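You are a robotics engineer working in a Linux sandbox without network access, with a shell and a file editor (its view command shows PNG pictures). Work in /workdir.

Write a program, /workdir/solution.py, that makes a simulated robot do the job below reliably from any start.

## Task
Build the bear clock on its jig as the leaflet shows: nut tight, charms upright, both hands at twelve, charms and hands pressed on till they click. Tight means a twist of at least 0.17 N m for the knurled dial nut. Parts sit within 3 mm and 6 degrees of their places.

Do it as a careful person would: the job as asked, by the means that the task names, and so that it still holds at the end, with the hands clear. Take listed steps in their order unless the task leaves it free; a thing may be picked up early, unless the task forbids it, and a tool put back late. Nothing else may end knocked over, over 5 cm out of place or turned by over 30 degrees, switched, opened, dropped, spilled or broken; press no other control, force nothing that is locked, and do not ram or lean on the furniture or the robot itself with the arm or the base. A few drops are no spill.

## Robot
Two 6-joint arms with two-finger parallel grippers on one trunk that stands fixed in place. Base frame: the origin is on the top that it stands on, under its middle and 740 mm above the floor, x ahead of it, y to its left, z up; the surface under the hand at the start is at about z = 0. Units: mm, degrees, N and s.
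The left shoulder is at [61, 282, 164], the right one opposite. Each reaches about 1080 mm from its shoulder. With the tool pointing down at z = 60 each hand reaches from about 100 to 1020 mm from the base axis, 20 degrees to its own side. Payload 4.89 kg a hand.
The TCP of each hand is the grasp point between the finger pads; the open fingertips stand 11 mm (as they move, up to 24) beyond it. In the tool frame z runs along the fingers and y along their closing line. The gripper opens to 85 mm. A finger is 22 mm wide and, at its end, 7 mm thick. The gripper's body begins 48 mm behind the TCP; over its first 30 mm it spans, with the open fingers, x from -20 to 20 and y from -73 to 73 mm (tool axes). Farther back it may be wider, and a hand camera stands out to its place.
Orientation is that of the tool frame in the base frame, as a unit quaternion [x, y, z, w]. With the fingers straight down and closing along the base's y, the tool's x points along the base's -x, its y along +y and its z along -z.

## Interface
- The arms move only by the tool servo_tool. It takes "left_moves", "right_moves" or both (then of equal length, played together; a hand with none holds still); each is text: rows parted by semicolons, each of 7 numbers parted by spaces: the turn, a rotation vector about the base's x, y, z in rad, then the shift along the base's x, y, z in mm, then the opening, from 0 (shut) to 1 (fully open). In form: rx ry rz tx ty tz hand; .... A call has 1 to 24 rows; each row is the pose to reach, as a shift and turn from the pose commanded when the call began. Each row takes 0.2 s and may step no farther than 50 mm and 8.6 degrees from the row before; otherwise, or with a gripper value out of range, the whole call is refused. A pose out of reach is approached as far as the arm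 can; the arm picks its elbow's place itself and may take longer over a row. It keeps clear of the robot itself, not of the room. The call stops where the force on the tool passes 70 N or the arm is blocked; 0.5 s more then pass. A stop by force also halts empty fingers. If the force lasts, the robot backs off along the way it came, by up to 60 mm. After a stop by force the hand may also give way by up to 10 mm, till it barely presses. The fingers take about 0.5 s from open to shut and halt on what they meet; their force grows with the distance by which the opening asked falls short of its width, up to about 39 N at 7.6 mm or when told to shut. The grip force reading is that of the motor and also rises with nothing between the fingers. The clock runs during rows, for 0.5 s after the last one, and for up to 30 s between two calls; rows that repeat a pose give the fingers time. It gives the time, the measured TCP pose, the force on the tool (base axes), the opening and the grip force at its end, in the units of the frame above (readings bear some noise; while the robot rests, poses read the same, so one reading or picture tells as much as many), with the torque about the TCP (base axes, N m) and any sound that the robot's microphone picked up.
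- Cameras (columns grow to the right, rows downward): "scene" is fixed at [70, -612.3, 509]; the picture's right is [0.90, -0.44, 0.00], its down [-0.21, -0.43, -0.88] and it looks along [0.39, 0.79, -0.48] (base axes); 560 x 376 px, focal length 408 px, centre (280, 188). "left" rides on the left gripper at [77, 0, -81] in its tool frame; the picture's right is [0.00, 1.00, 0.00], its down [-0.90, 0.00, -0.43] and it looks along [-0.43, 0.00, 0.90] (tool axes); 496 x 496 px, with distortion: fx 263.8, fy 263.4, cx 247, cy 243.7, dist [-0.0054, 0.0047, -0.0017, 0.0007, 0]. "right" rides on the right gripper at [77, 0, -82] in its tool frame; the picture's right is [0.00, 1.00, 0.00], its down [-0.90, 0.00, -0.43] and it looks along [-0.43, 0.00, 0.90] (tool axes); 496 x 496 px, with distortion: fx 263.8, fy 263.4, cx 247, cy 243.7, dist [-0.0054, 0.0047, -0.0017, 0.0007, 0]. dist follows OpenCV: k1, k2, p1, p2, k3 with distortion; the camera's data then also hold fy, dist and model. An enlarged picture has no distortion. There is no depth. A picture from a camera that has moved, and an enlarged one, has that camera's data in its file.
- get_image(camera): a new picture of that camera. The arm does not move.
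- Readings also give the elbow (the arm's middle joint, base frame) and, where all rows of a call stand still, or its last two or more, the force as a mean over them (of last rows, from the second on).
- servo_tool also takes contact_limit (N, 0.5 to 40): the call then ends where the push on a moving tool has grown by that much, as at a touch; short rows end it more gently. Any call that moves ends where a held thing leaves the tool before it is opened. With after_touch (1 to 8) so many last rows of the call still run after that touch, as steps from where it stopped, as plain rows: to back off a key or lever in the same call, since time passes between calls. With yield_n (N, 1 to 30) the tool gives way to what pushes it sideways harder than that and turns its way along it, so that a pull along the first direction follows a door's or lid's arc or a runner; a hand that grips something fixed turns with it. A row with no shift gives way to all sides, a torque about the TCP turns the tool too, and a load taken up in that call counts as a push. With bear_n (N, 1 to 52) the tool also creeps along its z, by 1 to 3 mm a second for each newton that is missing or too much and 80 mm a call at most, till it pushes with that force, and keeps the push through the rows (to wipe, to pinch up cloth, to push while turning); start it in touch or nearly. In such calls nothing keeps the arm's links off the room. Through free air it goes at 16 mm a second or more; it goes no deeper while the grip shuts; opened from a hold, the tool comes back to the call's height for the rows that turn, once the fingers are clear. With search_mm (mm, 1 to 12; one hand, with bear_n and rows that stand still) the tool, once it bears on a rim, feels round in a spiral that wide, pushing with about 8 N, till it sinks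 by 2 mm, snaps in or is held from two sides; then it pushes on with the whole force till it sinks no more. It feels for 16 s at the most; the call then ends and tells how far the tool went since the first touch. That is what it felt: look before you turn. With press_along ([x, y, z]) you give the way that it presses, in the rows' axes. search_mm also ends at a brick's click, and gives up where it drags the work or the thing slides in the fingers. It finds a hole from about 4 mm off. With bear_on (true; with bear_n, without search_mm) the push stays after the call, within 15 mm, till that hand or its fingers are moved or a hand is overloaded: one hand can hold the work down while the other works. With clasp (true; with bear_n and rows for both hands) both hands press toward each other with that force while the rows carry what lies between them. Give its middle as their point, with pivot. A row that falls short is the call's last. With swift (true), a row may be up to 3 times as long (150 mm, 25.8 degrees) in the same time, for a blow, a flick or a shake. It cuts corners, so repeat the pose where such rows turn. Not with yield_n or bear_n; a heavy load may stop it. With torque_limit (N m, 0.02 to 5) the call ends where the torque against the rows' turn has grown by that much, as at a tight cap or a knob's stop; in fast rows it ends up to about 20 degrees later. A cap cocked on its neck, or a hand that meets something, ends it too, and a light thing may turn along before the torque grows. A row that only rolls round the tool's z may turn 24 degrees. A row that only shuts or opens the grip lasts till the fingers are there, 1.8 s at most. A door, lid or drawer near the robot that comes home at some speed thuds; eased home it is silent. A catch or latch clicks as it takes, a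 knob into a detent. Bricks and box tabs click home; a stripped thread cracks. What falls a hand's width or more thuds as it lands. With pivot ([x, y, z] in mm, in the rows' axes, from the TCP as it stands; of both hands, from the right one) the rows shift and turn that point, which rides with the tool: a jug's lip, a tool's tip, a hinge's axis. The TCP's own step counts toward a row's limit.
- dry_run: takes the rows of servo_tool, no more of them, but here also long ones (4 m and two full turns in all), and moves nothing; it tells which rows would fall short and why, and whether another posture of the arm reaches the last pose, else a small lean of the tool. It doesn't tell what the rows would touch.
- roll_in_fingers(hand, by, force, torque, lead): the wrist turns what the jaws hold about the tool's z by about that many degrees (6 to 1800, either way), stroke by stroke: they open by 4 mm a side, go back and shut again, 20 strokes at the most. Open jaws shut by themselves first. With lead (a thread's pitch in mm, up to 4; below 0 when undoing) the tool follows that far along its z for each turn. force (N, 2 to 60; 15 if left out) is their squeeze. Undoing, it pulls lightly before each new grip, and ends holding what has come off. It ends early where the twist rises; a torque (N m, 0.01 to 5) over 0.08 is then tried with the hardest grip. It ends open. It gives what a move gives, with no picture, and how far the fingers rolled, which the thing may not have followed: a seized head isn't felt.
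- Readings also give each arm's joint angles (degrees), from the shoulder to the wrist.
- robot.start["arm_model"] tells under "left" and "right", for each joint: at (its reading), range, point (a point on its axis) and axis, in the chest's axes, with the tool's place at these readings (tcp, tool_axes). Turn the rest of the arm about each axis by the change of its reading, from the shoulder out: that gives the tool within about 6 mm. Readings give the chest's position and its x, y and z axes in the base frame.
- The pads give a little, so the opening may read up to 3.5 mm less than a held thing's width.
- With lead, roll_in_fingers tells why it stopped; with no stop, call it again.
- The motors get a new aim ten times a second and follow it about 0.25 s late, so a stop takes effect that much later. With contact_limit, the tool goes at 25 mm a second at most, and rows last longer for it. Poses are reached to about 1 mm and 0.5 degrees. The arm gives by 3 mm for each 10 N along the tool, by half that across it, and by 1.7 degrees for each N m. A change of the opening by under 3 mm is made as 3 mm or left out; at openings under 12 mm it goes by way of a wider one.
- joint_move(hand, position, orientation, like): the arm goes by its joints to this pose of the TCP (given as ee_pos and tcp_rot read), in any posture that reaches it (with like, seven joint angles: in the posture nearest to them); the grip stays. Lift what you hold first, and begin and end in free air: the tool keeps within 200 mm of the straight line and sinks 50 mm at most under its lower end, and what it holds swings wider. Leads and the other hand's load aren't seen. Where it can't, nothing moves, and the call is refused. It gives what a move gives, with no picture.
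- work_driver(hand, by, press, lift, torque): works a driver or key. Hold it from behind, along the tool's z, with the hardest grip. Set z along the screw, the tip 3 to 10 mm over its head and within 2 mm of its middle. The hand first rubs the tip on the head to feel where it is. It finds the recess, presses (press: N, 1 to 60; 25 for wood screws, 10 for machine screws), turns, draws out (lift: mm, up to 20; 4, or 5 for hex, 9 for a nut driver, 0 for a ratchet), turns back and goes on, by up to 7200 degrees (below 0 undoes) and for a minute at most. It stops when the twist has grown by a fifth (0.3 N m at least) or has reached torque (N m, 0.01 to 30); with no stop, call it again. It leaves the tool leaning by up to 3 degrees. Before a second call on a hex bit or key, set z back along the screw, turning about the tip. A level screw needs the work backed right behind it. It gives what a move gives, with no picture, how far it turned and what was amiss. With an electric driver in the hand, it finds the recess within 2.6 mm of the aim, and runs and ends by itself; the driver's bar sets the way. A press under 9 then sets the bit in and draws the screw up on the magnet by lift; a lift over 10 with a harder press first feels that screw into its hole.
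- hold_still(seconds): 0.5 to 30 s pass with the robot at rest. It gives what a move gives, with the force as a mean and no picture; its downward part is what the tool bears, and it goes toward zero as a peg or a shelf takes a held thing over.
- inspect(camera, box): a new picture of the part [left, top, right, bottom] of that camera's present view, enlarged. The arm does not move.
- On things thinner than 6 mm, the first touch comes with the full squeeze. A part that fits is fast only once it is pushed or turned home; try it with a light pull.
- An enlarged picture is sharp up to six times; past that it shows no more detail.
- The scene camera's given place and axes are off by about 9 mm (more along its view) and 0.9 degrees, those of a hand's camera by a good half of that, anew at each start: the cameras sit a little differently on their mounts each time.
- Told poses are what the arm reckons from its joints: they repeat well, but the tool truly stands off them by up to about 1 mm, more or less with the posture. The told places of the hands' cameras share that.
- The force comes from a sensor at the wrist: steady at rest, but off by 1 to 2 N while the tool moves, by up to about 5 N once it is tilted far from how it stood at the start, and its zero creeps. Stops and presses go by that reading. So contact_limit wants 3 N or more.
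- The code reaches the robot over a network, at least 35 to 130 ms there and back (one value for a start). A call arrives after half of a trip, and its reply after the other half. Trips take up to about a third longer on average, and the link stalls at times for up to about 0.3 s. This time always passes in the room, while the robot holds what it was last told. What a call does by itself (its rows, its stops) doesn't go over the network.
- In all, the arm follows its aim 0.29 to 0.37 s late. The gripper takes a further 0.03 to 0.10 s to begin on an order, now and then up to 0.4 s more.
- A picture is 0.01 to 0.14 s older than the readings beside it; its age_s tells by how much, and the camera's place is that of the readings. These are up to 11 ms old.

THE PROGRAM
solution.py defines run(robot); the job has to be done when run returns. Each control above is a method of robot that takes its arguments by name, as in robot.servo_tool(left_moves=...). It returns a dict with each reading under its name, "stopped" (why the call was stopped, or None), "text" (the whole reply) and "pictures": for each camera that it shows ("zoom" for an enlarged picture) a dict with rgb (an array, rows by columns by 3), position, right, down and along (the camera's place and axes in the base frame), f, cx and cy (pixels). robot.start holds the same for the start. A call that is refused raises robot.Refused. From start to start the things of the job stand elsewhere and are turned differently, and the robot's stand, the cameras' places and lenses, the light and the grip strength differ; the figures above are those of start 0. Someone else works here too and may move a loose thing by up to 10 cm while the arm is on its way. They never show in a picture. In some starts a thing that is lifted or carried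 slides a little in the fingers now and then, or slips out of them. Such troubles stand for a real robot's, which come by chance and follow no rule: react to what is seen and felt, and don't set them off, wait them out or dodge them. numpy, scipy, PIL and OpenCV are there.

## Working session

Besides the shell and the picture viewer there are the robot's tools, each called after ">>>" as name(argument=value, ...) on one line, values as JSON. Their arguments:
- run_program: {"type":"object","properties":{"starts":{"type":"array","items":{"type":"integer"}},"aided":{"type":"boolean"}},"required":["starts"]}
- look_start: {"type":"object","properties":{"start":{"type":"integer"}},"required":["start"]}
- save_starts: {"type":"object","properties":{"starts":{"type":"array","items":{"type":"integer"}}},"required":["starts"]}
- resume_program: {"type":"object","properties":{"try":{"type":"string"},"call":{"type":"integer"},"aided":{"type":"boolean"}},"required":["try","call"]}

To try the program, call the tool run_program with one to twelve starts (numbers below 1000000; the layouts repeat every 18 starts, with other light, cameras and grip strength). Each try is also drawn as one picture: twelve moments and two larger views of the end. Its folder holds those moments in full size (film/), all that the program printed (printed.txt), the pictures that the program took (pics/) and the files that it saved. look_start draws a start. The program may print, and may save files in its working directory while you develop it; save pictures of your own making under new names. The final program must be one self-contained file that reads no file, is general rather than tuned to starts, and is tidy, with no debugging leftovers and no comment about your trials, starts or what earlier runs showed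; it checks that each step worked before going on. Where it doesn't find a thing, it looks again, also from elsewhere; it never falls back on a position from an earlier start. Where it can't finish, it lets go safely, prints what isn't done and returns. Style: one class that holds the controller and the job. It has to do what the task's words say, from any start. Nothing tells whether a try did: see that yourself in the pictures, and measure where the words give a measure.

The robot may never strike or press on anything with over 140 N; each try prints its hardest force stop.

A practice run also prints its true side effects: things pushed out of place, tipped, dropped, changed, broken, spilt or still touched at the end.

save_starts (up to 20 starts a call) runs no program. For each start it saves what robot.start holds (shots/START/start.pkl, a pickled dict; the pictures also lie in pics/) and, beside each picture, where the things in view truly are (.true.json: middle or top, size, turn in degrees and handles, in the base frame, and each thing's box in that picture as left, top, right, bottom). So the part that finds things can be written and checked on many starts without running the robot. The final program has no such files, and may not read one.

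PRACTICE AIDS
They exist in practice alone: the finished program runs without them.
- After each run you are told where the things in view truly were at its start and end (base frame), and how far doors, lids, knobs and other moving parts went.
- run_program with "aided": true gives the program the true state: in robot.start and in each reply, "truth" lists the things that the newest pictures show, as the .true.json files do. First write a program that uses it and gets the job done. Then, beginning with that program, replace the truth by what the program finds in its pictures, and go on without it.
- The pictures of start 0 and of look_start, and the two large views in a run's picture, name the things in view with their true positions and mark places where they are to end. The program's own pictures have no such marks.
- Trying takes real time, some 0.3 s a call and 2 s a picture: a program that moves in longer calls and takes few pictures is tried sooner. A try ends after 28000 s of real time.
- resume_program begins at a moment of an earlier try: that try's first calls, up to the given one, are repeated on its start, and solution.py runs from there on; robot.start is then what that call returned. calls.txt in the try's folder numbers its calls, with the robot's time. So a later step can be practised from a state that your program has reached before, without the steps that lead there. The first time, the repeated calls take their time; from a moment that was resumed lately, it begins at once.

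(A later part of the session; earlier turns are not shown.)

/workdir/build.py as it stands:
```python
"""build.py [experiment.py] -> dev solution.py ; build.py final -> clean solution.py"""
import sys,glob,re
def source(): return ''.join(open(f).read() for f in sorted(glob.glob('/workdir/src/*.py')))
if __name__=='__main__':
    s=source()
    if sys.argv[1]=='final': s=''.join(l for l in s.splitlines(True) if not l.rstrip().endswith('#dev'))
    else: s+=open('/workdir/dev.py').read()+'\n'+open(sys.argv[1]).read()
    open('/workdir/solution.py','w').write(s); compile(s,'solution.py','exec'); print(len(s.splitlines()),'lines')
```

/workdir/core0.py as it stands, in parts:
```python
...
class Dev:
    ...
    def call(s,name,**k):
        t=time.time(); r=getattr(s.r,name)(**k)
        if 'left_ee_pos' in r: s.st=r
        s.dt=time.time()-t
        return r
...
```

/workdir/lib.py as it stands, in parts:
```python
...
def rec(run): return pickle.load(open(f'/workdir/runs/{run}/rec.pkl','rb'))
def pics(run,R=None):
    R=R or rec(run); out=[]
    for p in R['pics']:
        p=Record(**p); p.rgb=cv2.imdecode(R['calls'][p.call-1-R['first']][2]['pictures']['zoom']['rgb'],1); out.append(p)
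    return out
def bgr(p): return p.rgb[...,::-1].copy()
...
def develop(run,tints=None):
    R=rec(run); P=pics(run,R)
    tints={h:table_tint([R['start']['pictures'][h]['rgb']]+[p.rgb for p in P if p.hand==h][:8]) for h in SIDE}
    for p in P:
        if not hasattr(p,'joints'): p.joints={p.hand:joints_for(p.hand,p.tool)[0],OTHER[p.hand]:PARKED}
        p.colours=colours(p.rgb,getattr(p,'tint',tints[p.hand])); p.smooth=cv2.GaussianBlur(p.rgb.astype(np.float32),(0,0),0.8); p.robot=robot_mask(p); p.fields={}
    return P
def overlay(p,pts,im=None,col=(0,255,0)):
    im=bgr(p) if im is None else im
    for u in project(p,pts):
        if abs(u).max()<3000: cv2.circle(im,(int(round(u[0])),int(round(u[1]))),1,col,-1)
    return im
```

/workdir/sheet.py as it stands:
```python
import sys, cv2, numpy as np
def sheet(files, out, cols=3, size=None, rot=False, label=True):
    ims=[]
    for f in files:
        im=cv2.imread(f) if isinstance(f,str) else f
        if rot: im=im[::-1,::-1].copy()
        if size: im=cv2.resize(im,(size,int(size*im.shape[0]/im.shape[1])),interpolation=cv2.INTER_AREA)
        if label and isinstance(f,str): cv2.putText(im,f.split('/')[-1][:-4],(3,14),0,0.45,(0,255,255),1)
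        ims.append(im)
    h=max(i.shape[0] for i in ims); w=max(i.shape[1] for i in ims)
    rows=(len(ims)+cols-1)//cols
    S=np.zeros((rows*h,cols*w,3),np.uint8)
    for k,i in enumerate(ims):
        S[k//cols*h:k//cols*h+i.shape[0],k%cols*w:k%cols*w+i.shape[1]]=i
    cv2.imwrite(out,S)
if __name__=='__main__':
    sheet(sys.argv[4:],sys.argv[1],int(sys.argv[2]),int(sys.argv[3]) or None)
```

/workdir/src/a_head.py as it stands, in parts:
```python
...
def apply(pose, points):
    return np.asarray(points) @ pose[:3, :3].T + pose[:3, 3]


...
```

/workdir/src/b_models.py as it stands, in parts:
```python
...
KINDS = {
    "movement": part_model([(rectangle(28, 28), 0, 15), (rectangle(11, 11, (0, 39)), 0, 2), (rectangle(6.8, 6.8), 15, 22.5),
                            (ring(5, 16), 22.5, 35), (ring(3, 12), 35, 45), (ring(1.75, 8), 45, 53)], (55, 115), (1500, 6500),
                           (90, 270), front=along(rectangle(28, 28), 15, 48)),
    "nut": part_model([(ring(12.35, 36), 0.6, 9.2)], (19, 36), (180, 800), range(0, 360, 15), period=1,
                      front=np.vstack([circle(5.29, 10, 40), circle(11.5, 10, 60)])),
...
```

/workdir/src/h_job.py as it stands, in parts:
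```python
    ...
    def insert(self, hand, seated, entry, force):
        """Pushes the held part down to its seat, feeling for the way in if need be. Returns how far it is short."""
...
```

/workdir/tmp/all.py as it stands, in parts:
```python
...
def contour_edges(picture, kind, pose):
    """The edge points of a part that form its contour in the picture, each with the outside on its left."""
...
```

>>> run_program(starts=[12,5])

```text
start 12: the program ran to its end; ended at 1234 s after 664 calls; force stops 0; side effects: none; picture: runs/020_start12/film.png
truly, at the start (base frame, mm): clock movement middle [488.0, 357.0, 27.0], turned -62.0 degrees; bear dial middle [313.0, 624.0, 65.0], turned -59.0 degrees; knurled dial nut middle [519.0, 176.0, 5.0], turned -1.0 degrees; pegged bear middle [84.0, 201.0, 9.0], turned 77.0 degrees; pegged bear middle [230.0, 113.0, 16.0], turned -85.0 degrees; pegged bear middle [191.0, 10.0, 10.0], turned 103.0 degrees; pegged bear middle [230.0, -77.0, 9.0], turned -86.0 degrees; pegged heart middle [398.0, 92.0, 9.0], turned -59.0 degrees; pegged heart middle [442.0, 274.0, 9.0], turned 52.0 degrees; pegged heart middle [242.0, 227.0, 9.0], turned -68.0 degrees; pegged heart middle [53.0, 92.0, 9.0], turned -176.0 degrees; pegged star middle [116.0, 264.0, 9.0], turned 85.0 degrees; pegged star middle [490.0, 76.0, 9.0], turned -35.0 degrees; pegged star middle [445.0, 160.0, 9.0], turned 175.0 degrees; pegged star middle [165.0, 73.0, 9.0], turned -142.0 degrees; hour hand middle [424.0, 28.0, 5.0], turned -89.0 degrees
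truly, at the end (base frame, mm): clock movement middle [316.0, 360.0, 73.0], turned -89.0 degrees; bear dial middle [308.0, 360.0, 67.0], turned -88.0 degrees; knurled dial nut middle [305.0, 360.0, 76.0], turned -113.0 degrees; pegged bear middle [303.0, 446.0, 73.0], turned -88.0 degrees; pegged bear middle [220.0, 356.0, 74.0], turned -84.0 degrees; pegged bear middle [392.0, 363.0, 73.0], turned -87.0 degrees; pegged bear middle [310.0, 274.0, 74.0], turned -82.0 degrees; pegged heart middle [264.0, 284.0, 73.0], turned -87.0 degrees; pegged heart middle [345.0, 436.0, 73.0], turned -88.0 degrees; pegged heart middle [380.0, 319.0, 73.0], turned -88.0 degrees; pegged heart middle [228.0, 400.0, 73.0], turned -73.0 degrees; pegged star middle [258.0, 433.0, 73.0], turned 56.0 degrees; pegged star middle [378.0, 404.0, 73.0], turned -160.0 degrees; pegged star middle [350.0, 288.0, 73.0], turned 57.0 degrees; pegged star middle [231.0, 313.0, 73.0], turned 127.0 degrees; hour hand middle [602.0, -41.0, 5.0], turned -90.0 degrees
GAVE UP the hour hand cannot be brought to its place
done 15 clock 1233.6
cpu 62 s

start 5: the program ran to its end; ended at 385 s after 217 calls; force stops 0; side effects: none; picture: runs/020_start5/film.png
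truly, at the start (base frame, mm): clock movement middle [476.0, 118.0, 27.0], turned 98.0 degrees; bear dial middle [382.0, 505.0, 65.0], turned -89.0 degrees; knurled dial nut middle [399.0, 107.0, 5.0], turned 174.0 degrees; pegged bear middle [180.0, 7.0, 16.0], turned -97.0 degrees; pegged bear middle [101.0, -66.0, 9.0], turned 74.0 degrees; pegged heart middle [381.0, 250.0, 8.0], turned 22.0 degrees; pegged heart middle [406.0, 190.0, 9.0], turned -177.0 degrees; pegged heart middle [374.0, 60.0, 9.0], turned -3.0 degrees; pegged star middle [227.0, 490.0, 9.0], turned 73.0 degrees; pegged star middle [396.0, 369.0, 9.0], turned 11.0 degrees; pegged star middle [74.0, -121.0, 9.0], turned -153.0 degrees; pegged star middle [59.0, 232.0, 9.0], turned -22.0 degrees; hour hand middle [378.0, -22.0, 5.0], turned -81.0 degrees; minute hand middle [547.0, -61.0, 6.0], turned -142.0 degrees; wooden block middle [384.0, 505.0, 30.0], turned -89.0 degrees; thumb nut middle [385.0, -230.0, 7.0], turned -90.0 degrees
truly, at the end (base frame, mm): clock movement middle [407.0, -150.0, 27.0], turned 90.0 degrees; bear dial middle [382.0, 505.0, 65.0], turned -89.0 degrees; knurled dial nut middle [399.0, 107.0, 5.0], turned 174.0 degrees; pegged bear middle [141.0, 95.0, 9.0], turned 94.0 degrees; pegged bear middle [180.0, 7.0, 16.0], turned -97.0 degrees; pegged bear middle [101.0, -66.0, 9.0], turned 74.0 degrees; pegged heart middle [274.0, -150.0, 9.0], turned 94.0 degrees; pegged heart middle [381.0, 250.0, 8.0], turned 22.0 degrees; pegged heart middle [406.0, 190.0, 9.0], turned -177.0 degrees; pegged heart middle [374.0, 60.0, 9.0], turned -3.0 degrees; pegged star middle [227.0, 490.0, 9.0], turned 73.0 degrees; pegged star middle [396.0, 369.0, 9.0], turned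 11.0 degrees; pegged star middle [74.0, -121.0, 9.0], turned -153.0 degrees; pegged star middle [59.0, 232.0, 9.0], turned -22.0 degrees; hour hand middle [378.0, -22.0, 5.0], turned -81.0 degrees; minute hand middle [547.0, -61.0, 6.0], turned -142.0 degrees
GAVE UP the movement cannot be brought to its place
done 0 clock 384.6
cpu 37 s
```

```bash
cd /workdir; cut -c1-190 runs/020_start12/log.txt | head -150
```

```text
   3    7.1 jig 1.24
  13   21.9 calibrated left 0.67 (303.9 358.6 0.0 yaw 0.1 tilt 0.0) [-4.76  2.43 -3.26]
  25   39.3 leaflet 0.72 (592.0 284.0 0.0 yaw -82.0 tilt 0.0)
  25   39.3 dial [np.float64(1.74), 0.0, 0.0] (309.8 621.1 69.6 yaw -59.2 tilt 0.0)
  25   39.3 block 0.0 (0.0 0.0 0.0 yaw 0.0 tilt 0.0)
  25   39.3 rack 1.1 (283.6 84.0 0.0 yaw 90.2 tilt 0.0)
  25   39.3 ===== movement
  29   51.4 examined movement [483.28 353.23  10.56] 2 0.5 ('(477.6 351.7 -2.1 yaw -61.9 tilt 2.2)', np.float64(-3.4))
  31   55.2 examined movement [488.14 356.14  11.18] 3 0.55 ('(477.3 351.3 -1.7 yaw -61.9 tilt 2.1)', np.float64(-2.8))
  31   55.2 grip left True cost 0.09 dir 90 pitch 0.0 lean 2.06 crowd 0
  34   60.1 standoff 0.4 (474.9 351.0 1.0 yaw -62.0 tilt 2.6) [-2.38 -0.32 -0.08]
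  36   63.2 down 1.12 False
  37   65.6 shut 56.0 56.0
  40   69.1 held 0.54 (-0.3 4.8 -3.4 yaw 0.6 tilt 3.8)
  41   69.1 base 0.77 (304.1 359.2 -0.2 yaw -89.9 tilt 0.0)
  47   78.4 pushed [ 0.03 -0.43  4.42]   [0.9 0.  0.8]
  48   88.2 SEARCHED [3.13 0.97 1.22]    [ 1.8 -1.5  1.3]
  51   91.2 base 0.73 (303.9 359.3 0.0 yaw -89.9 tilt 0.0)
  52   91.2 seated movement 0.44 (-0.0 0.2 -1.8 yaw 0.3 tilt 0.8)
  52   91.2 ===== dial
  56   97.4 dial again 0.86 (309.8 621.3 70.0 yaw -59.2 tilt 0.2)
  56   97.4 dial grips 3
  59  103.5 dial standoff 0.98 (310.2 621.7 69.5 yaw -59.2 tilt 0.2)
  62  109.0 dial shut 53.6
  64  112.3 dial held 0.93 (308.2 620.8 142.0 yaw -58.7 tilt 3.7) (-0.3 -1.5 -7.7 yaw 0.5 tilt 3.8)
  66  116.7 dial held 0.88 (303.9 359.2 140.9 yaw -90.2 tilt 0.5) (0.6 -0.1 -0.1 yaw -0.0 tilt 0.2)
  68  118.3 dial held 0.87 (303.4 358.1 118.6 yaw -89.7 tilt 0.3) (-0.2 0.1 -0.7 yaw -0.0 tilt 0.2)
  75  128.8 dial held 0.91 (303.8 358.5 72.0 yaw -89.6 tilt 0.2) (0.2 -0.4 -0.6 yaw 0.3 tilt 0.4)
  81  137.7 dial again 0.8 (303.5 358.2 72.1 yaw -89.7 tilt 0.2)
  83  140.2 ===== nut
  87  149.4 examined nut [513.06 175.36  10.97] 2 0.68 ('(516.7 175.1 1.1 yaw -0.0 tilt 1.3)', np.float64(1.1))
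  87  149.4 grip left True cost 1.96 dir 0 pitch 0.0 lean 1.34 crowd 0
  90  153.3 standoff 0.65 (517.3 175.5 -0.0 yaw -0.0 tilt 1.5) [ 0.54  0.4  -0.  ]
  92  156.3 down 0.15 False
  93  157.7 shut 24.8 24.68
  96  162.6 held 0.82 (0.5 -0.1 1.7 yaw 0.0 tilt 1.6)
  97  162.6 base 0.93 (304.5 358.1 71.7 yaw -89.6 tilt 0.2)
 103  173.3 pushed [-0.14  0.53  0.99]   [ 0.8 -0.7  1.1]
 106  176.4 base 0.95 (304.3 358.0 71.8 yaw -89.7 tilt 0.2)
 113  234.6 rolled [304.3 359.4 101.1] 720.0 None
 114  284.5 rolled [304.5 359.2  99.6] 720.0 None
 115  335.3 rolled [304.9 359.2  98.4] 720.0 None
 116  350.0 rolled [305.1 358.7  98. ] 31.0 the twist at the wrist rose to the torque asked for
 118  351.7 base 0.93 (304.8 359.0 71.8 yaw -87.6 tilt 0.2)
 119  351.7 seated nut 0.64 (-0.0 -0.1 -0.3 yaw 0.0 tilt 0.5)
 119  351.7 ===== bear at 12
 124  363.0 examined bear [ 84.68 201.34  10.41] 2 0.83 ('(83.7 199.9 1.0 yaw 77.0 tilt 1.0)', np.float64(0.9))
 124  363.0 grip left True cost 2.56 dir 180 pitch 10.0 lean 10.19 crowd 31
 127  367.8 standoff 0.0 (83.7 199.9 0.1 yaw 77.0 tilt 1.0) [0. 0. 0.]
 127  367.8 LOST or missed bear None
 134  377.3 examined bear [188.02   9.54  11.16] 2 0.74 ('(195.7 9.4 4.2 yaw 104.8 tilt 33.3)', np.float64(0.2))
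 134  377.3 grip left True cost 3.78 dir 90 pitch -10.0 lean 23.5 crowd 33
 137  383.3 standoff 0.83 (195.8 9.1 4.0 yaw 104.6 tilt 33.2) [ 0.04 -0.29 -0.02]
 139  386.3 down 0.39 False
 140  387.6 shut 32.4 32.07
 144  395.9 held 0.8 (-0.1 -1.2 0.2 yaw -0.3 tilt 5.2)
 145  395.9 base 0.97 (304.0 359.0 71.7 yaw -87.6 tilt 0.2)
 151  406.0 pushed [ 0.65 -0.03 -0.48] snap  [0.4 0.1 1.3]
 154  409.0 base 0.97 (303.8 359.4 71.7 yaw -87.7 tilt 0.2)
 155  409.0 seated bear 0.82 (-0.0 0.1 0.2 yaw 0.4 tilt 0.2)
 155  409.0 ===== bear at 3
 159  417.1 examined bear [227.38 -78.77  10.76] 2 0.83 ('(227.9 -77.4 1.1 yaw -85.4 tilt 0.3)', np.float64(1.1))
 159  417.1 grip left True cost 0.97 dir 90 pitch 0.0 lean 0.25 crowd 0
 162  422.0 standoff 0.83 (227.4 -77.0 0.0 yaw -85.8 tilt 0.3) [-0.5   0.36  0.  ]
 164  425.0 down 0.79 False
 165  426.3 shut 32.4 32.07
 168  431.2 held 0.86 (-0.2 0.5 -0.2 yaw 0.2 tilt 2.0)
 169  431.2 base 0.97 (303.6 359.3 71.6 yaw -87.6 tilt 0.2)
 175  440.6 pushed [0.82 0.13 3.38]   [2.3 0.1 2.2]
 176  454.6 SEARCHED [-0.08 -1.37  0.78]    [1.  0.4 1.9]
 179  457.7 base 0.91 (303.9 358.7 71.6 yaw -89.3 tilt 0.2)
 180  457.7 seated bear 0.77 (-0.1 0.2 1.1 yaw 3.1 tilt 0.4)
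 180  457.7 ===== bear at 6
 184  465.7 examined bear [ 302.65 -182.69   10.  ] 0 0.0 False
 189  471.3 examined bear [ 226.83 -182.12   10.27] 1 0.15 ('(229.4 -179.7 -0.4 yaw -7.9 tilt 5.3)', np.float64(-0.9))
 206  499.2 examined bear [229.29 109.61  26.76] 2 0.72 ('(228.4 112.4 8.0 yaw -85.3 tilt 0.5)', np.float64(0.4))
 206  499.2 grip left True cost 3.34 dir -90 pitch -10.0 lean 9.52 crowd 29
 209  506.1 standoff 0.82 (227.9 111.3 7.6 yaw -85.3 tilt 0.2) [-0.41 -1.06 -0.03]
 211  509.1 down 1.05 False
 212  511.1 shut 32.4 32.07
 217  525.0 held 0.91 (1.4 -0.1 -0.8 yaw -0.1 tilt 0.6)
 218  525.0 base 0.96 (304.4 357.4 71.4 yaw -89.3 tilt 0.2)
 224  534.8 pushed [0.35 0.15 0.99]   [-4.  -0.8 13.4]
 227  538.8 base 0.92 (305.3 357.4 71.4 yaw -89.3 tilt 0.2)
 228  538.8 seated bear 0.91 (-0.1 -0.1 1.2 yaw -0.2 tilt 0.3)
 228  538.8 ===== bear at 9
 233  549.0 examined bear [141.72 142.41  10.7 ] 2 0.82 ('(143.8 142.8 0.5 yaw 78.0 tilt 1.2)', np.float64(0.4))
 233  549.0 grip left True cost 1.01 dir -90 pitch 0.0 lean 1.22 crowd 4
 236  553.2 standoff 0.82 (144.1 143.1 0.1 yaw 78.3 tilt 1.2) [ 0.39  0.25 -0.01]
 238  556.2 down 0.57 False
 239  557.6 shut 32.4 32.07
 243  566.9 held 0.93 (1.3 -1.8 0.2 yaw -0.4 tilt 2.0)
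 244  566.9 base 0.96 (305.4 357.0 71.9 yaw -89.3 tilt 0.2)
 247  573.4 pushed [-0.14  0.28 -0.39] snap  [0.1 1.3 1.6]
 250  576.5 base 0.94 (305.2 357.4 72.1 yaw -89.5 tilt 0.2)
 251  576.5 seated bear 0.84 (0.0 -0.1 0.2 yaw -0.1 tilt 0.3)
 251  576.5 ===== heart at 1
 256  586.8 examined heart [243.53 227.02  10.57] 2 0.8 ('(240.9 232.2 1.9 yaw -70.0 tilt 35.6)', np.float64(-0.3))
 256  586.8 grip left True cost 3.25 dir 0 pitch 0.0 lean 35.64 crowd 0
 259  592.0 standoff 0.8 (241.6 232.3 2.2 yaw -70.2 tilt 35.6) [0.74 0.11 0.02]
 261  595.0 down 0.34 False
 262  596.3 shut 24.4 24.69
 265  601.5 held 0.9 (1.0 0.5 -0.3 yaw 0.9 tilt 0.8)
 266  601.5 base 0.98 (305.3 358.2 71.9 yaw -89.5 tilt 0.2)
 268  607.0 pushed [ 0.34 -0.26 -0.27] snap  [0.5 0.5 1.5]
 271  610.2 base 0.95 (305.2 357.9 72.0 yaw -89.4 tilt 0.2)
 272  610.2 seated heart 0.84 (0.0 0.1 -0.0 yaw -0.2 tilt 0.1)
 272  610.2 ===== heart at 4
 276  616.4 examined heart [399.19  94.12  10.09] 2 0.78 ('(397.9 91.6 0.7 yaw -59.5 tilt 0.7)', np.float64(0.7))
 276  616.4 grip left True cost 0.95 dir 42 pitch 0.0 lean 0.7 crowd 0
 279  620.8 standoff 0.82 (397.9 92.0 0.1 yaw -59.1 tilt 0.6) [-0.    0.32  0.02]
 281  624.0 down 0.27 False
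 282  625.3 shut 25.6 25.96
 285  629.4 held 0.97 (0.9 0.2 -0.3 yaw -0.7 tilt 1.9)
 286  629.4 base 0.99 (304.9 359.0 71.4 yaw -89.4 tilt 0.2)
 292  639.2 pushed [ 0.22 -0.24 -0.42] snap  [0.9 0.7 1.6]
 295  642.3 base 0.96 (304.7 359.0 71.5 yaw -89.4 tilt 0.2)
 296  642.3 seated heart 0.91 (-0.0 0.1 0.0 yaw 0.6 tilt 0.2)
 296  642.3 ===== heart at 7
 300  647.7 examined heart [436.01 276.85  11.6 ] 2 0.75 ('(440.0 274.1 0.5 yaw 51.7 tilt 0.2)', np.float64(0.4))
 300  647.7 grip left False cost 6.1 dir -54 pitch 0.0 lean 0.19 crowd 4
 303  653.7 standoff 0.09 (440.1 274.6 0.0 yaw 51.5 tilt 0.2) [0.05 0.49 0.  ]
 303  653.7 LOST or missed heart None
 310  665.2 examined heart [52.12 86.39 10.45] 2 0.69 ('(51.5 90.7 0.4 yaw -176.5 tilt 0.7)', np.float64(0.3))
 310  665.2 grip left False cost 6.25 dir 54 pitch 0.0 lean 0.68 crowd 0
 313  670.9 standoff 0.8 (52.1 90.2 0.1 yaw -175.5 tilt 0.8) [ 0.6  -0.52  0.03]
 315  673.9 down 0.74 False
 316  675.2 shut 26.0 26.79
 318  676.8 held 0.96 (-1.0 0.4 0.8 yaw 3.2 tilt 1.3)
 320  683.6 set down [500.   558.59   0.  ] short 0 lean 1.03 drop 0.0
 328  695.7 examined heart [501.57 558.05  11.71] 2 0.83 ('(498.0 556.8 0.9 yaw -51.2 tilt 1.1)', np.float64(0.8))
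 328  695.7 grip left True cost 4.43 dir -120 pitch -10.0 lean 10.96 crowd 0
 331  703.5 standoff 0.76 (498.7 556.0 0.1 yaw -50.4 tilt 1.2) [ 0.7  -0.86  0.01]
 333  706.5 down 0.78 False
 334  707.9 shut 27.2 27.39
 337  712.2 held 0.66 (2.0 -1.3 -0.3 yaw 1.7 tilt 3.8)
 338  712.2 base 0.96 (304.8 357.4 71.5 yaw -89.4 tilt 0.2)
 339  712.2 held 0.76 (0.6 0.5 1.0 yaw 0.7 tilt 2.0)
 340  717.7 set down [580.   -21.41   0.  ] short 0 lean -7.41 drop 0.0
 348  730.0 examined heart [569.45 -30.68  10.05] 2 0.81 ('(578.2 -24.3 1.1 yaw 123.9 tilt 37.8)', np.float64(-1.2))
 348  730.0 grip left False cost 8.66 dir 90 pitch 0.0 lean 37.85 crowd 0
 351  734.5 standoff 0.7 (578.2 -25.2 1.9 yaw 123.7 tilt 37.9) [-0.02 -0.89 -0.38]
 353  737.5 down 0.64 False
 354  738.9 shut 28.8 29.01
 356  740.4 held 0.91 (-1.3 0.2 -0.2 yaw 0.7 tilt 2.7)
 358  747.9 set down [460.   538.59   0.  ] short 0 lean 1.74 drop 0.0
 366  760.2 examined heart [462.29 537.04  10.99] 2 0.84 ('(459.0 535.7 0.2 yaw -72.6 tilt 0.6)', np.float64(0.2))
 366  760.2 grip left True cost 4.65 dir -120 pitch -10.0 lean 10.52 crowd 0
 370  771.8 standoff 0.77 (458.8 534.7 0.1 yaw -73.4 tilt 0.8) [-0.2  -1.02  0.02]
 372  774.8 down 0.59 False
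```

```bash
cd /workdir && cut -c1-190 runs/020_start12/log.txt | tail -n +151 | head -70; echo; cut -c1-190 runs/020_start5/log.txt | head -32
```

```text
 373  776.2 shut 26.8 27.39
 376  780.2 held 0.75 (1.8 -1.1 -0.8 yaw 4.5 tilt 2.1)
 377  780.2 base 0.96 (305.0 357.8 71.7 yaw -89.4 tilt 0.2)
 383  789.3 pushed [ 0.89 -0.49  5.19]   [-0.7 -0.7  1.5]
 384  793.6 SEARCHED [ 2.09 -0.09 -1.71]  snap  [0.4 0.2 2.1]
 387  796.6 base 1.0 (304.4 357.6 71.7 yaw -89.5 tilt 0.2)
 388  796.6 seated heart 0.92 (-0.1 0.0 0.0 yaw 14.1 tilt 0.1)
 388  796.6 ===== heart at 10
 392  803.9 examined heart [436.16 275.19  11.58] 2 0.81 ('(439.1 273.7 0.4 yaw 51.6 tilt 0.6)', np.float64(0.3))
 392  803.9 grip left True cost 2.38 dir 114 pitch 0.0 lean 0.55 crowd 0
 395  810.8 standoff 0.85 (439.5 272.9 0.1 yaw 51.5 tilt 0.5) [ 0.45 -0.83  0.02]
 397  813.8 down 0.73 False
 398  815.2 shut 28.0 28.05
 402  823.4 held 0.88 (0.2 -0.7 0.2 yaw -0.3 tilt 0.6)
 403  823.4 base 0.92 (304.3 358.5 72.0 yaw -89.4 tilt 0.2)
 409  833.7 pushed [ 0.24  0.12 -0.3 ] snap  [-0.1  2.2  1.7]
 412  836.8 base 0.96 (304.0 358.6 71.8 yaw -89.4 tilt 0.2)
 413  836.8 seated heart 0.84 (-0.0 0.1 0.0 yaw 0.0 tilt 0.1)
 413  836.8 ===== star at 2
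 417  844.3 examined star [444.14 158.16  11.5 ] 2 0.82 ('(443.9 161.2 0.6 yaw 31.5 tilt 0.1)', np.float64(0.6))
 417  844.3 grip left True cost 0.93 dir 0 pitch 0.0 lean 0.12 crowd 0
 420  849.1 standoff 0.71 (443.9 161.5 -0.0 yaw 31.7 tilt 0.2) [ 0.03  0.34 -0.01]
 422  852.1 down 0.68 False
 423  853.4 shut 29.2 29.14
 426  859.2 held 0.88 (2.2 0.6 -0.0 yaw 0.2 tilt 0.6)
 427  859.2 base 0.95 (304.8 358.2 71.6 yaw -89.4 tilt 0.2)
 433  869.1 pushed [-0.13 -0.56 -0.49] snap  [0.3 1.2 2.5]
 436  872.2 base 0.99 (304.6 358.5 71.7 yaw -89.4 tilt 0.2)
 437  872.2 seated star 0.86 (0.0 -0.0 0.1 yaw 0.2 tilt 0.1)
 437  872.2 ===== star at 5
 441  878.0 examined star [164.41  76.11  11.68] 2 0.83 ('(163.0 73.9 0.8 yaw 1.8 tilt 0.4)', np.float64(0.8))
 441  878.0 grip left True cost 1.02 dir -36 pitch 0.0 lean 0.41 crowd 0
 444  882.7 standoff 0.64 (163.0 74.3 0.0 yaw 2.0 tilt 0.4) [ 0.06  0.34 -0.01]
 446  885.7 down 0.52 False
 447  887.0 shut 29.2 29.14
 450  892.4 held 0.86 (1.8 -1.0 -0.6 yaw -0.4 tilt 2.9)
 451  892.4 base 0.89 (304.7 358.2 71.5 yaw -89.4 tilt 0.2)
 452  892.4 held 0.86 (0.1 -0.2 -0.1 yaw -0.3 tilt 0.8)
 453  897.5 set down [580.   -21.41   0.  ] short 0 lean 1.93 drop 0.0
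 461  910.2 examined star [580.27 -23.17  11.82] 2 0.86 ('(578.3 -22.8 -0.6 yaw 36.4 tilt 0.4)', np.float64(-0.6))
 461  910.2 grip left True cost 0.99 dir -108 pitch 0.0 lean 0.4 crowd 0
 464  915.3 standoff 0.77 (578.8 -23.2 0.0 yaw 36.5 tilt 0.4) [ 0.48 -0.41 -0.01]
 466  918.3 down 0.36 False
 467  919.7 shut 29.2 29.14
 471  929.1 held 0.83 (2.1 -0.3 -0.1 yaw 1.2 tilt 3.0)
 472  929.1 base 0.94 (303.9 357.8 71.2 yaw -89.5 tilt 0.2)
 478  939.1 pushed [-0.02  0.07 -0.07] snap  [-0.1  2.   2. ]
 481  942.2 base 0.97 (303.6 358.3 71.8 yaw -89.7 tilt 0.2)
 482  942.2 seated star 0.76 (0.0 -0.0 -0.2 yaw -0.8 tilt 0.1)
 482  942.2 ===== star at 8
 486  951.1 examined star [114.22 263.74  11.28] 2 0.71 ('(116.3 263.9 -0.2 yaw 13.5 tilt 0.1)', np.float64(-0.2))
 486  951.1 grip left False cost 7.74 dir -108 pitch 20.0 lean 20.1 crowd 0
 489  957.0 standoff 0.59 (117.3 263.6 0.0 yaw 13.7 tilt 0.2) [ 0.94 -0.24  0.  ]
 491  960.0 down 0.25 False
 492  961.8 shut 29.2 29.14
 494  963.3 held 0.65 (0.5 -1.0 -1.6 yaw 0.1 tilt 2.1)
 495  967.2 set down [600.   -21.41   0.  ] short 0 lean 19.98 drop 0.0
 503  980.5 examined star [601.31 -22.13  10.9 ] 2 0.81 ('(599.0 -22.2 -0.7 yaw 36.0 tilt 0.1)', np.float64(-0.7))
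 503  980.5 grip left True cost 3.05 dir -108 pitch -10.0 lean 9.89 crowd 0
 506  986.5 standoff 0.76 (599.5 -22.1 -0.0 yaw 36.3 tilt 0.1) [ 0.43  0.01 -0.01]
 508  989.5 down 0.31 False
 509  990.9 shut 29.2 29.14
 513 1000.5 held 0.82 (1.8 -1.2 -0.4 yaw 0.1 tilt 1.1)
 514 1000.5 base 0.92 (304.2 358.0 71.7 yaw -89.7 tilt 0.2)
 520 1009.4 pushed [-0.18  0.22  5.7 ]   [-0.1  0.2  1.7]
 521 1012.7 SEARCHED [-0.78  0.12 -0.4 ]  snap  [-0.5  0.2  1.9]
 524 1015.8 base 0.9 (304.4 358.0 71.6 yaw -89.7 tilt 0.2)
 525 1015.8 seated star 0.86 (0.1 -0.1 0.4 yaw -0.1 tilt 0.2)
 525 1015.8 ===== star at 11
 529 1024.3 examined star [488.55  72.73  10.46] 2 0.79 ('(487.0 73.8 0.8 yaw 37.4 tilt 0.2)', np.float64(0.8))

   3    6.8 jig 0.98
  13   22.6 calibrated left 0.71 (255.1 308.3 0.0 yaw -0.1 tilt 0.0) [-6.59  1.51 -2.98]
  27   49.5 leaflet 0.6 (572.0 308.0 0.0 yaw -90.0 tilt 0.0)
  27   49.5 dial [np.float64(1.64), np.float64(0.69), np.float64(0.61)] (379.2 503.6 68.8 yaw -89.3 tilt 0.1)
  27   49.5 block 0.0 (0.0 0.0 0.0 yaw 0.0 tilt 0.0)
  27   49.5 rack 1.06 (234.4 33.4 0.0 yaw 89.9 tilt 0.0)
  27   49.5 ===== movement
  31   60.7 examined movement [471.89 115.22  11.25] 2 0.54 ('(486.6 117.9 -0.8 yaw 98.5 tilt 0.4)', np.float64(-1.1))
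  33   65.1 examined movement [476.83 115.18  10.82] 3 0.55 ('(486.5 117.7 -0.7 yaw 98.5 tilt 0.6)', np.float64(-1.1))
  33   65.1 grip left False cost 6.06 dir -90 pitch 0.0 lean 0.62 crowd 0
  36   70.3 standoff 0.49 (486.0 117.8 0.4 yaw 98.2 tilt 0.7) [-0.47  0.14 -0.03]
  38   73.5 down 0.56 False
  39   75.5 shut 56.0 56.0
  41   77.2 held 0.78 (-1.1 -3.1 -1.5 yaw -0.0 tilt 0.7)
  42   80.0 set down [ 400.   -171.68    0.  ] short 0 lean -0.7 drop 0.0
  50   92.5 examined movement [ 388.99 -174.     10.67] 2 0.57 ('(397.7 -172.5 -1.2 yaw 89.9 tilt 1.6)', np.float64(-2.0))
  52   98.5 examined movement [ 387.3  -170.31   10.92] 3 0.6 ('(397.7 -171.9 -0.8 yaw 90.2 tilt 0.8)', np.float64(-1.2))
  52   98.5 grip left False cost 6.31 dir -90 pitch 0.0 lean 0.76 crowd 30
  55  106.0 standoff 0.42 (398.6 -171.7 0.4 yaw 90.4 tilt 0.7) [ 0.86  0.28 -0.04]
  57  109.2 down 0.5 False
  58  111.2 shut 56.0 56.0
  60  112.8 held 0.79 (-1.4 -1.2 -2.2 yaw -0.0 tilt 0.6)
  61  114.4 set down [ 420.   -171.68    0.  ] short 0 lean -0.55 drop 0.0
  69  126.9 examined movement [ 407.83 -174.21   10.73] 2 0.49 ('(417.2 -172.7 -0.5 yaw 89.2 tilt 3.1)', np.float64(-2.4))
  71  130.9 examined movement [ 403.79 -172.94   11.07] 3 0.61 ('(416.7 -172.7 -0.8 yaw 89.7 tilt 1.2)', np.float64(-1.6))
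  71  130.9 grip left False cost 6.27 dir -90 pitch 0.0 lean 1.17 crowd 32
  74  136.5 standoff 0.41 (416.2 -172.7 0.7 yaw 89.2 tilt 1.0) [-0.52  0.04 -0.02]
  76  139.6 down 0.74 False
  77  141.0 shut 56.0 56.0
  79  142.7 held 0.78 (-1.1 -2.1 -2.1 yaw 0.2 tilt 0.9)
  80  144.1 set down [ 380.   -171.68    0.  ] short 0 lean -0.67 drop 0.0
  88  156.5 examined movement [ 368.06 -174.48   10.12] 2 0.59 ('(376.8 -172.5 -0.8 yaw 90.3 tilt 1.0)', np.float64(-1.5))
```

```bash
cd /workdir && cut -c1-170 runs/020_start12/log.txt | tail -n +228 | head -24; grep -h calibrated runs/01[89]_*/log.txt | cut -c1-100 | awk '{print $6,$7}' | tr '\n' ' '; ls runs | grep -E '^01[89]' | tr '\n' ' '
python3 - <<'E'
import sys; sys.path.insert(0,'/workdir')
from lib import *
R=rec('020_start12'); C=R['calls']
for n in (224,175,176,424,425,426,427):
    name,k,r=C[n-1]; print(n,name,{a:b for a,b in k.items() if 'moves' not in a},len(k.get('left_moves','').split(';')),r.get('left_ee_pos'),r.get('clock'),r.get('stopped'))
print(C[425][2].keys(), C[425][2]['text'][:600], {k:v for k,v in C[425][2]['pictures']['zoom'].items() if k!='rgb'})
print(C[223][1], C[223][2]['text'])
E
```

```text
 546 1049.8 SEARCHED [-0.47 -0.23 -0.34]  snap  [0.5 1.1 2.5]
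 549 1052.7 base 0.86 (305.1 358.0 72.0 yaw -87.7 tilt 0.2)
 550 1052.7 seated star 0.77 (0.1 -0.0 0.2 yaw 0.2 tilt 0.1)
 550 1052.7 ===== hour hand
 554 1058.5 examined hour hand [431.12 179.93  10.  ] 0 0.0 False
 559 1064.2 examined hour hand [423.57  26.07  10.86] 2 0.91 ('(402.2 26.9 0.4 yaw -88.8 tilt 0.5)', np.float64(0.3))
 559 1064.2 grip left True cost 2.01 dir 66 pitch 0.0 lean 0.55 crowd 0
 562 1068.7 standoff 0.31 (406.1 26.4 0.1 yaw -84.1 tilt 0.4) [ 3.82 -0.48  0.02]
 562 1068.7 LOST or missed hour hand None
 569 1078.1 examined hour hand [424.1   28.51  11.65] 2 0.91 ('(401.6 27.4 1.1 yaw -88.5 tilt 0.4)', np.float64(1.1))
 569 1078.1 grip left True cost 1.93 dir 90 pitch 0.0 lean 0.42 crowd 0
 572 1083.1 standoff 0.74 (401.8 27.8 0.1 yaw -88.5 tilt 0.4) [ 0.16  0.36 -0.01]
 574 1086.2 down 0.33 False
 575 1087.5 shut 16.0 15.93
 578 1092.4 held 0.01 (-0.2 4.8 -1.3 yaw 0.8 tilt 15.3)
 579 1092.4 held 0.0 (-0.5 5.2 -1.4 yaw 0.1 tilt 14.5)
 580 1097.8 set down [580.   -41.41   0.  ] short 0 lean -0.0 drop 0.0
 588 1110.5 examined hour hand [597.07 -46.42  10.71] 2 0.93 ('(580.1 -41.6 -0.5 yaw -89.8 tilt 0.2)', np.float64(-0.5))
 588 1110.5 grip left True cost 2.14 dir 66 pitch 0.0 lean 0.22 crowd 0
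 591 1116.5 standoff 0.27 (583.7 -42.7 0.0 yaw -85.7 tilt 0.1) [ 3.59 -1.08  0.01]
 591 1116.5 LOST or missed hour hand None
 598 1126.5 examined hour hand [597.14 -46.15  10.16] 2 0.89 ('(580.1 -41.6 -0.4 yaw -89.8 tilt 0.2)', np.float64(-0.4))
 598 1126.5 grip left True cost 2.14 dir 66 pitch 0.0 lean 0.19 crowd 0
 601 1132.7 standoff 0.32 (584.0 -42.7 0.0 yaw -86.0 tilt 0.1) [ 3.87 -1.08  0.01]
(305.1 258.9 (305.6 258.9 (306.3 160.7 (305.8 359.9 (253.9 811.0 (254.1 709.6 (305.4 360.4 (306.8 360.4 (304.6 359.4 (304.8 359.8 (305.4 260.5 (304.3 358.7 (305.0 260.7 (305.2 160.6 (305.0 361.0 (255.4 709.1 (303.3 358.5 (304.1 360.1 (305.6 359.7 018_start18 018_start19 018_start21 018_start22 018_start24 018_start25 018_start26 018_start27 018_start28 018_start31 018_start34 018_start35 019_start36 019_start39 019_start40 019_start43 019_start44 019_start49 019_start53 224 servo_tool {'contact_limit': 20} 19 [222.3, 358.2, 99.5] 534.8 None
175 servo_tool {'contact_limit': 20} 20 [308.5, 273.9, 100.0] 440.6 stopped in row 15 (left hand): the force on the tool changed by as much as was asked; the commanded pose now lies on the row's line, as far along as the tool got
176 servo_tool {'bear_n': 20, 'search_mm': 3, 'press_along': [0, 0, -1]} 2 [307.6, 272.4, 97.4] 454.6 stopped in row 2 (left hand): it sank and bears again, or is held from two sides; the commanded pose is now the measured one
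424 servo_tool {} 4 [442.9, 162.3, 84.7] 855.0 None
425 servo_tool {} 17 [348.4, 284.7, 128.3] 859.2 None
426 inspect {'camera': 'left', 'box': [183, 221, 323, 361]} 1 None None None
427 inspect {'camera': 'left', 'box': [0, 0, 496, 496]} 1 None None None
dict_keys(['stopped', 'text', '3.53 times; it has an f, cx and cy of its own', 'pictures']) 3.53 times; it has an f, cx and cy of its own {'position': array([348.7, 360.3, 210.6]), 'right': array([ 1.  ,  0.  , -0.01]), 'down': array([ 0.01, -0.9 ,  0.43]), 'along': array([-0.01, -0.43, -0.9 ]), 'f': 930.0, 'cx': 226.9, 'cy': 80.0, 'age_s': 0.048}
{'left_moves': '0.00007 0.00037 -0.00036 -0.01828 0.00246 -1.05738 0.00000;0.00014 0.00075 -0.00073 -0.03655 0.00492 -2.11477 0.00000;0.00021 0.00112 -0.00109 -0.05483 0.00738 -3.17215 0.00000;0.00028 0.00150 -0.00146 -0.07311 0.00984 -4.22954 0.00000;0.00035 0.00187 -0.00182 -0.09138 0.01230 -5.28692 0.00000;0.00042 0.00225 -0.00219 -0.10966 0.01476 -6.34431 0.00000;0.00049 0.00262 -0.00255 -0.12794 0.01722 -7.40169 0.00000;0.00056 0.00300 -0.00292 -0.14621 0.01968 -8.45908 0.00000;0.00063 0.00337 -0.00328 -0.16449 0.02214 -9.51646 0.00000;0.00070 0.00375 -0.00365 -0.18277 0.02460 -10.57385 0.00000;0.00077 0.00412 -0.00401 -0.20104 0.02706 -11.63123 0.00000;0.00083 0.00450 -0.00438 -0.21932 0.02952 -12.68862 0.00000;0.00090 0.00487 -0.00474 -0.23760 0.03198 -13.74600 0.00000;0.00097 0.00525 -0.00511 -0.25588 0.03444 -14.80338 0.00000;0.00104 0.00562 -0.00547 -0.27415 0.03690 -15.86077 0.00000;0.00111 0.00600 -0.00584 -0.29243 0.03936 -16.91815 0.00000;0.00118 0.00637 -0.00620 -0.31071 0.04182 -17.97554 0.00000;0.00125 0.00675 -0.00657 -0.32898 0.04428 -19.03292 0.00000;0.00132 0.00712 -0.00693 -0.34726 0.04674 -20.09031 0.00000', 'contact_limit': 20} clock: 534.8
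left_ee_pos: [222.3, 358.2, 99.5]
left_tcp_rot: [0.996, 0.006, -0.084, 0.005]
left_ft_force: [-4.0, -0.8, 13.4]
left_torque: [-0.05, 0.04, 0.01]
left_gripper_width: 32.4
left_grip_force: 39.6
left_joint angles: [-23.0, -48.0, 0.0, 152.0, 94.8, 93.2, 158.0]
left_elbow: [-227.8, 290.1, 448.0]
left hand out of reach, approached as far as the arm can: row 16 (row 16: the arm would meet the robot's body; short by 4.0 mm and 0.0 degrees)
right_ee_pos: [-73.6, -254.6, 636.9]
right_tcp_rot: [-0.706, 0.708, 0.001, 0.0]
right_ft_force: [-0.5, 0.6, 0.3]
right_torque: [-0.09, -0.09, -0.03]
right_gripper_width: 85.2
right_grip_force: 0.0
right_joint angles: [89.7, -22.1, 0.0, 57.1, 35.0, 89.8, -0.1]
right_elbow: [51.9, -580.1, 558.0]
left joints allow a turn about the tool's z of: [10.0, 0.0]
chest position: [0.0, 0.0, 164.0]
chest axes: [[1.0, 0.0, 0.0001], [0.0, 1.0, 0.0001], [-0.0001, -0.0001, 1.0]]
```

```bash
cd /workdir && cat >> lib.py <<'E'
def bycall(run):
    return {p.call:p for p in develop(run)}
def drawfit(p,kind,T,im=None,col=(0,255,0)):
    m=KINDS[kind]; return overlay(p,apply(T,np.vstack([contour_edges(p,kind,T)[:,:3],m.front[:,:3]])),im,col)
E
cat > v.py <<'E'
"v.py run call... : sheet of the program's pictures"
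from lib import *
P={p.call:p for p in pics(sys.argv[1])}
ims=[bgr(P[int(c)]) for c in sys.argv[2:]]
sheet(ims,'tmp/a.png',min(len(ims),4),360)
E
python3 v.py 020_start12 27 29 34 40 52 562 572 578 144 337 450 41
```

```text
(no output)
```

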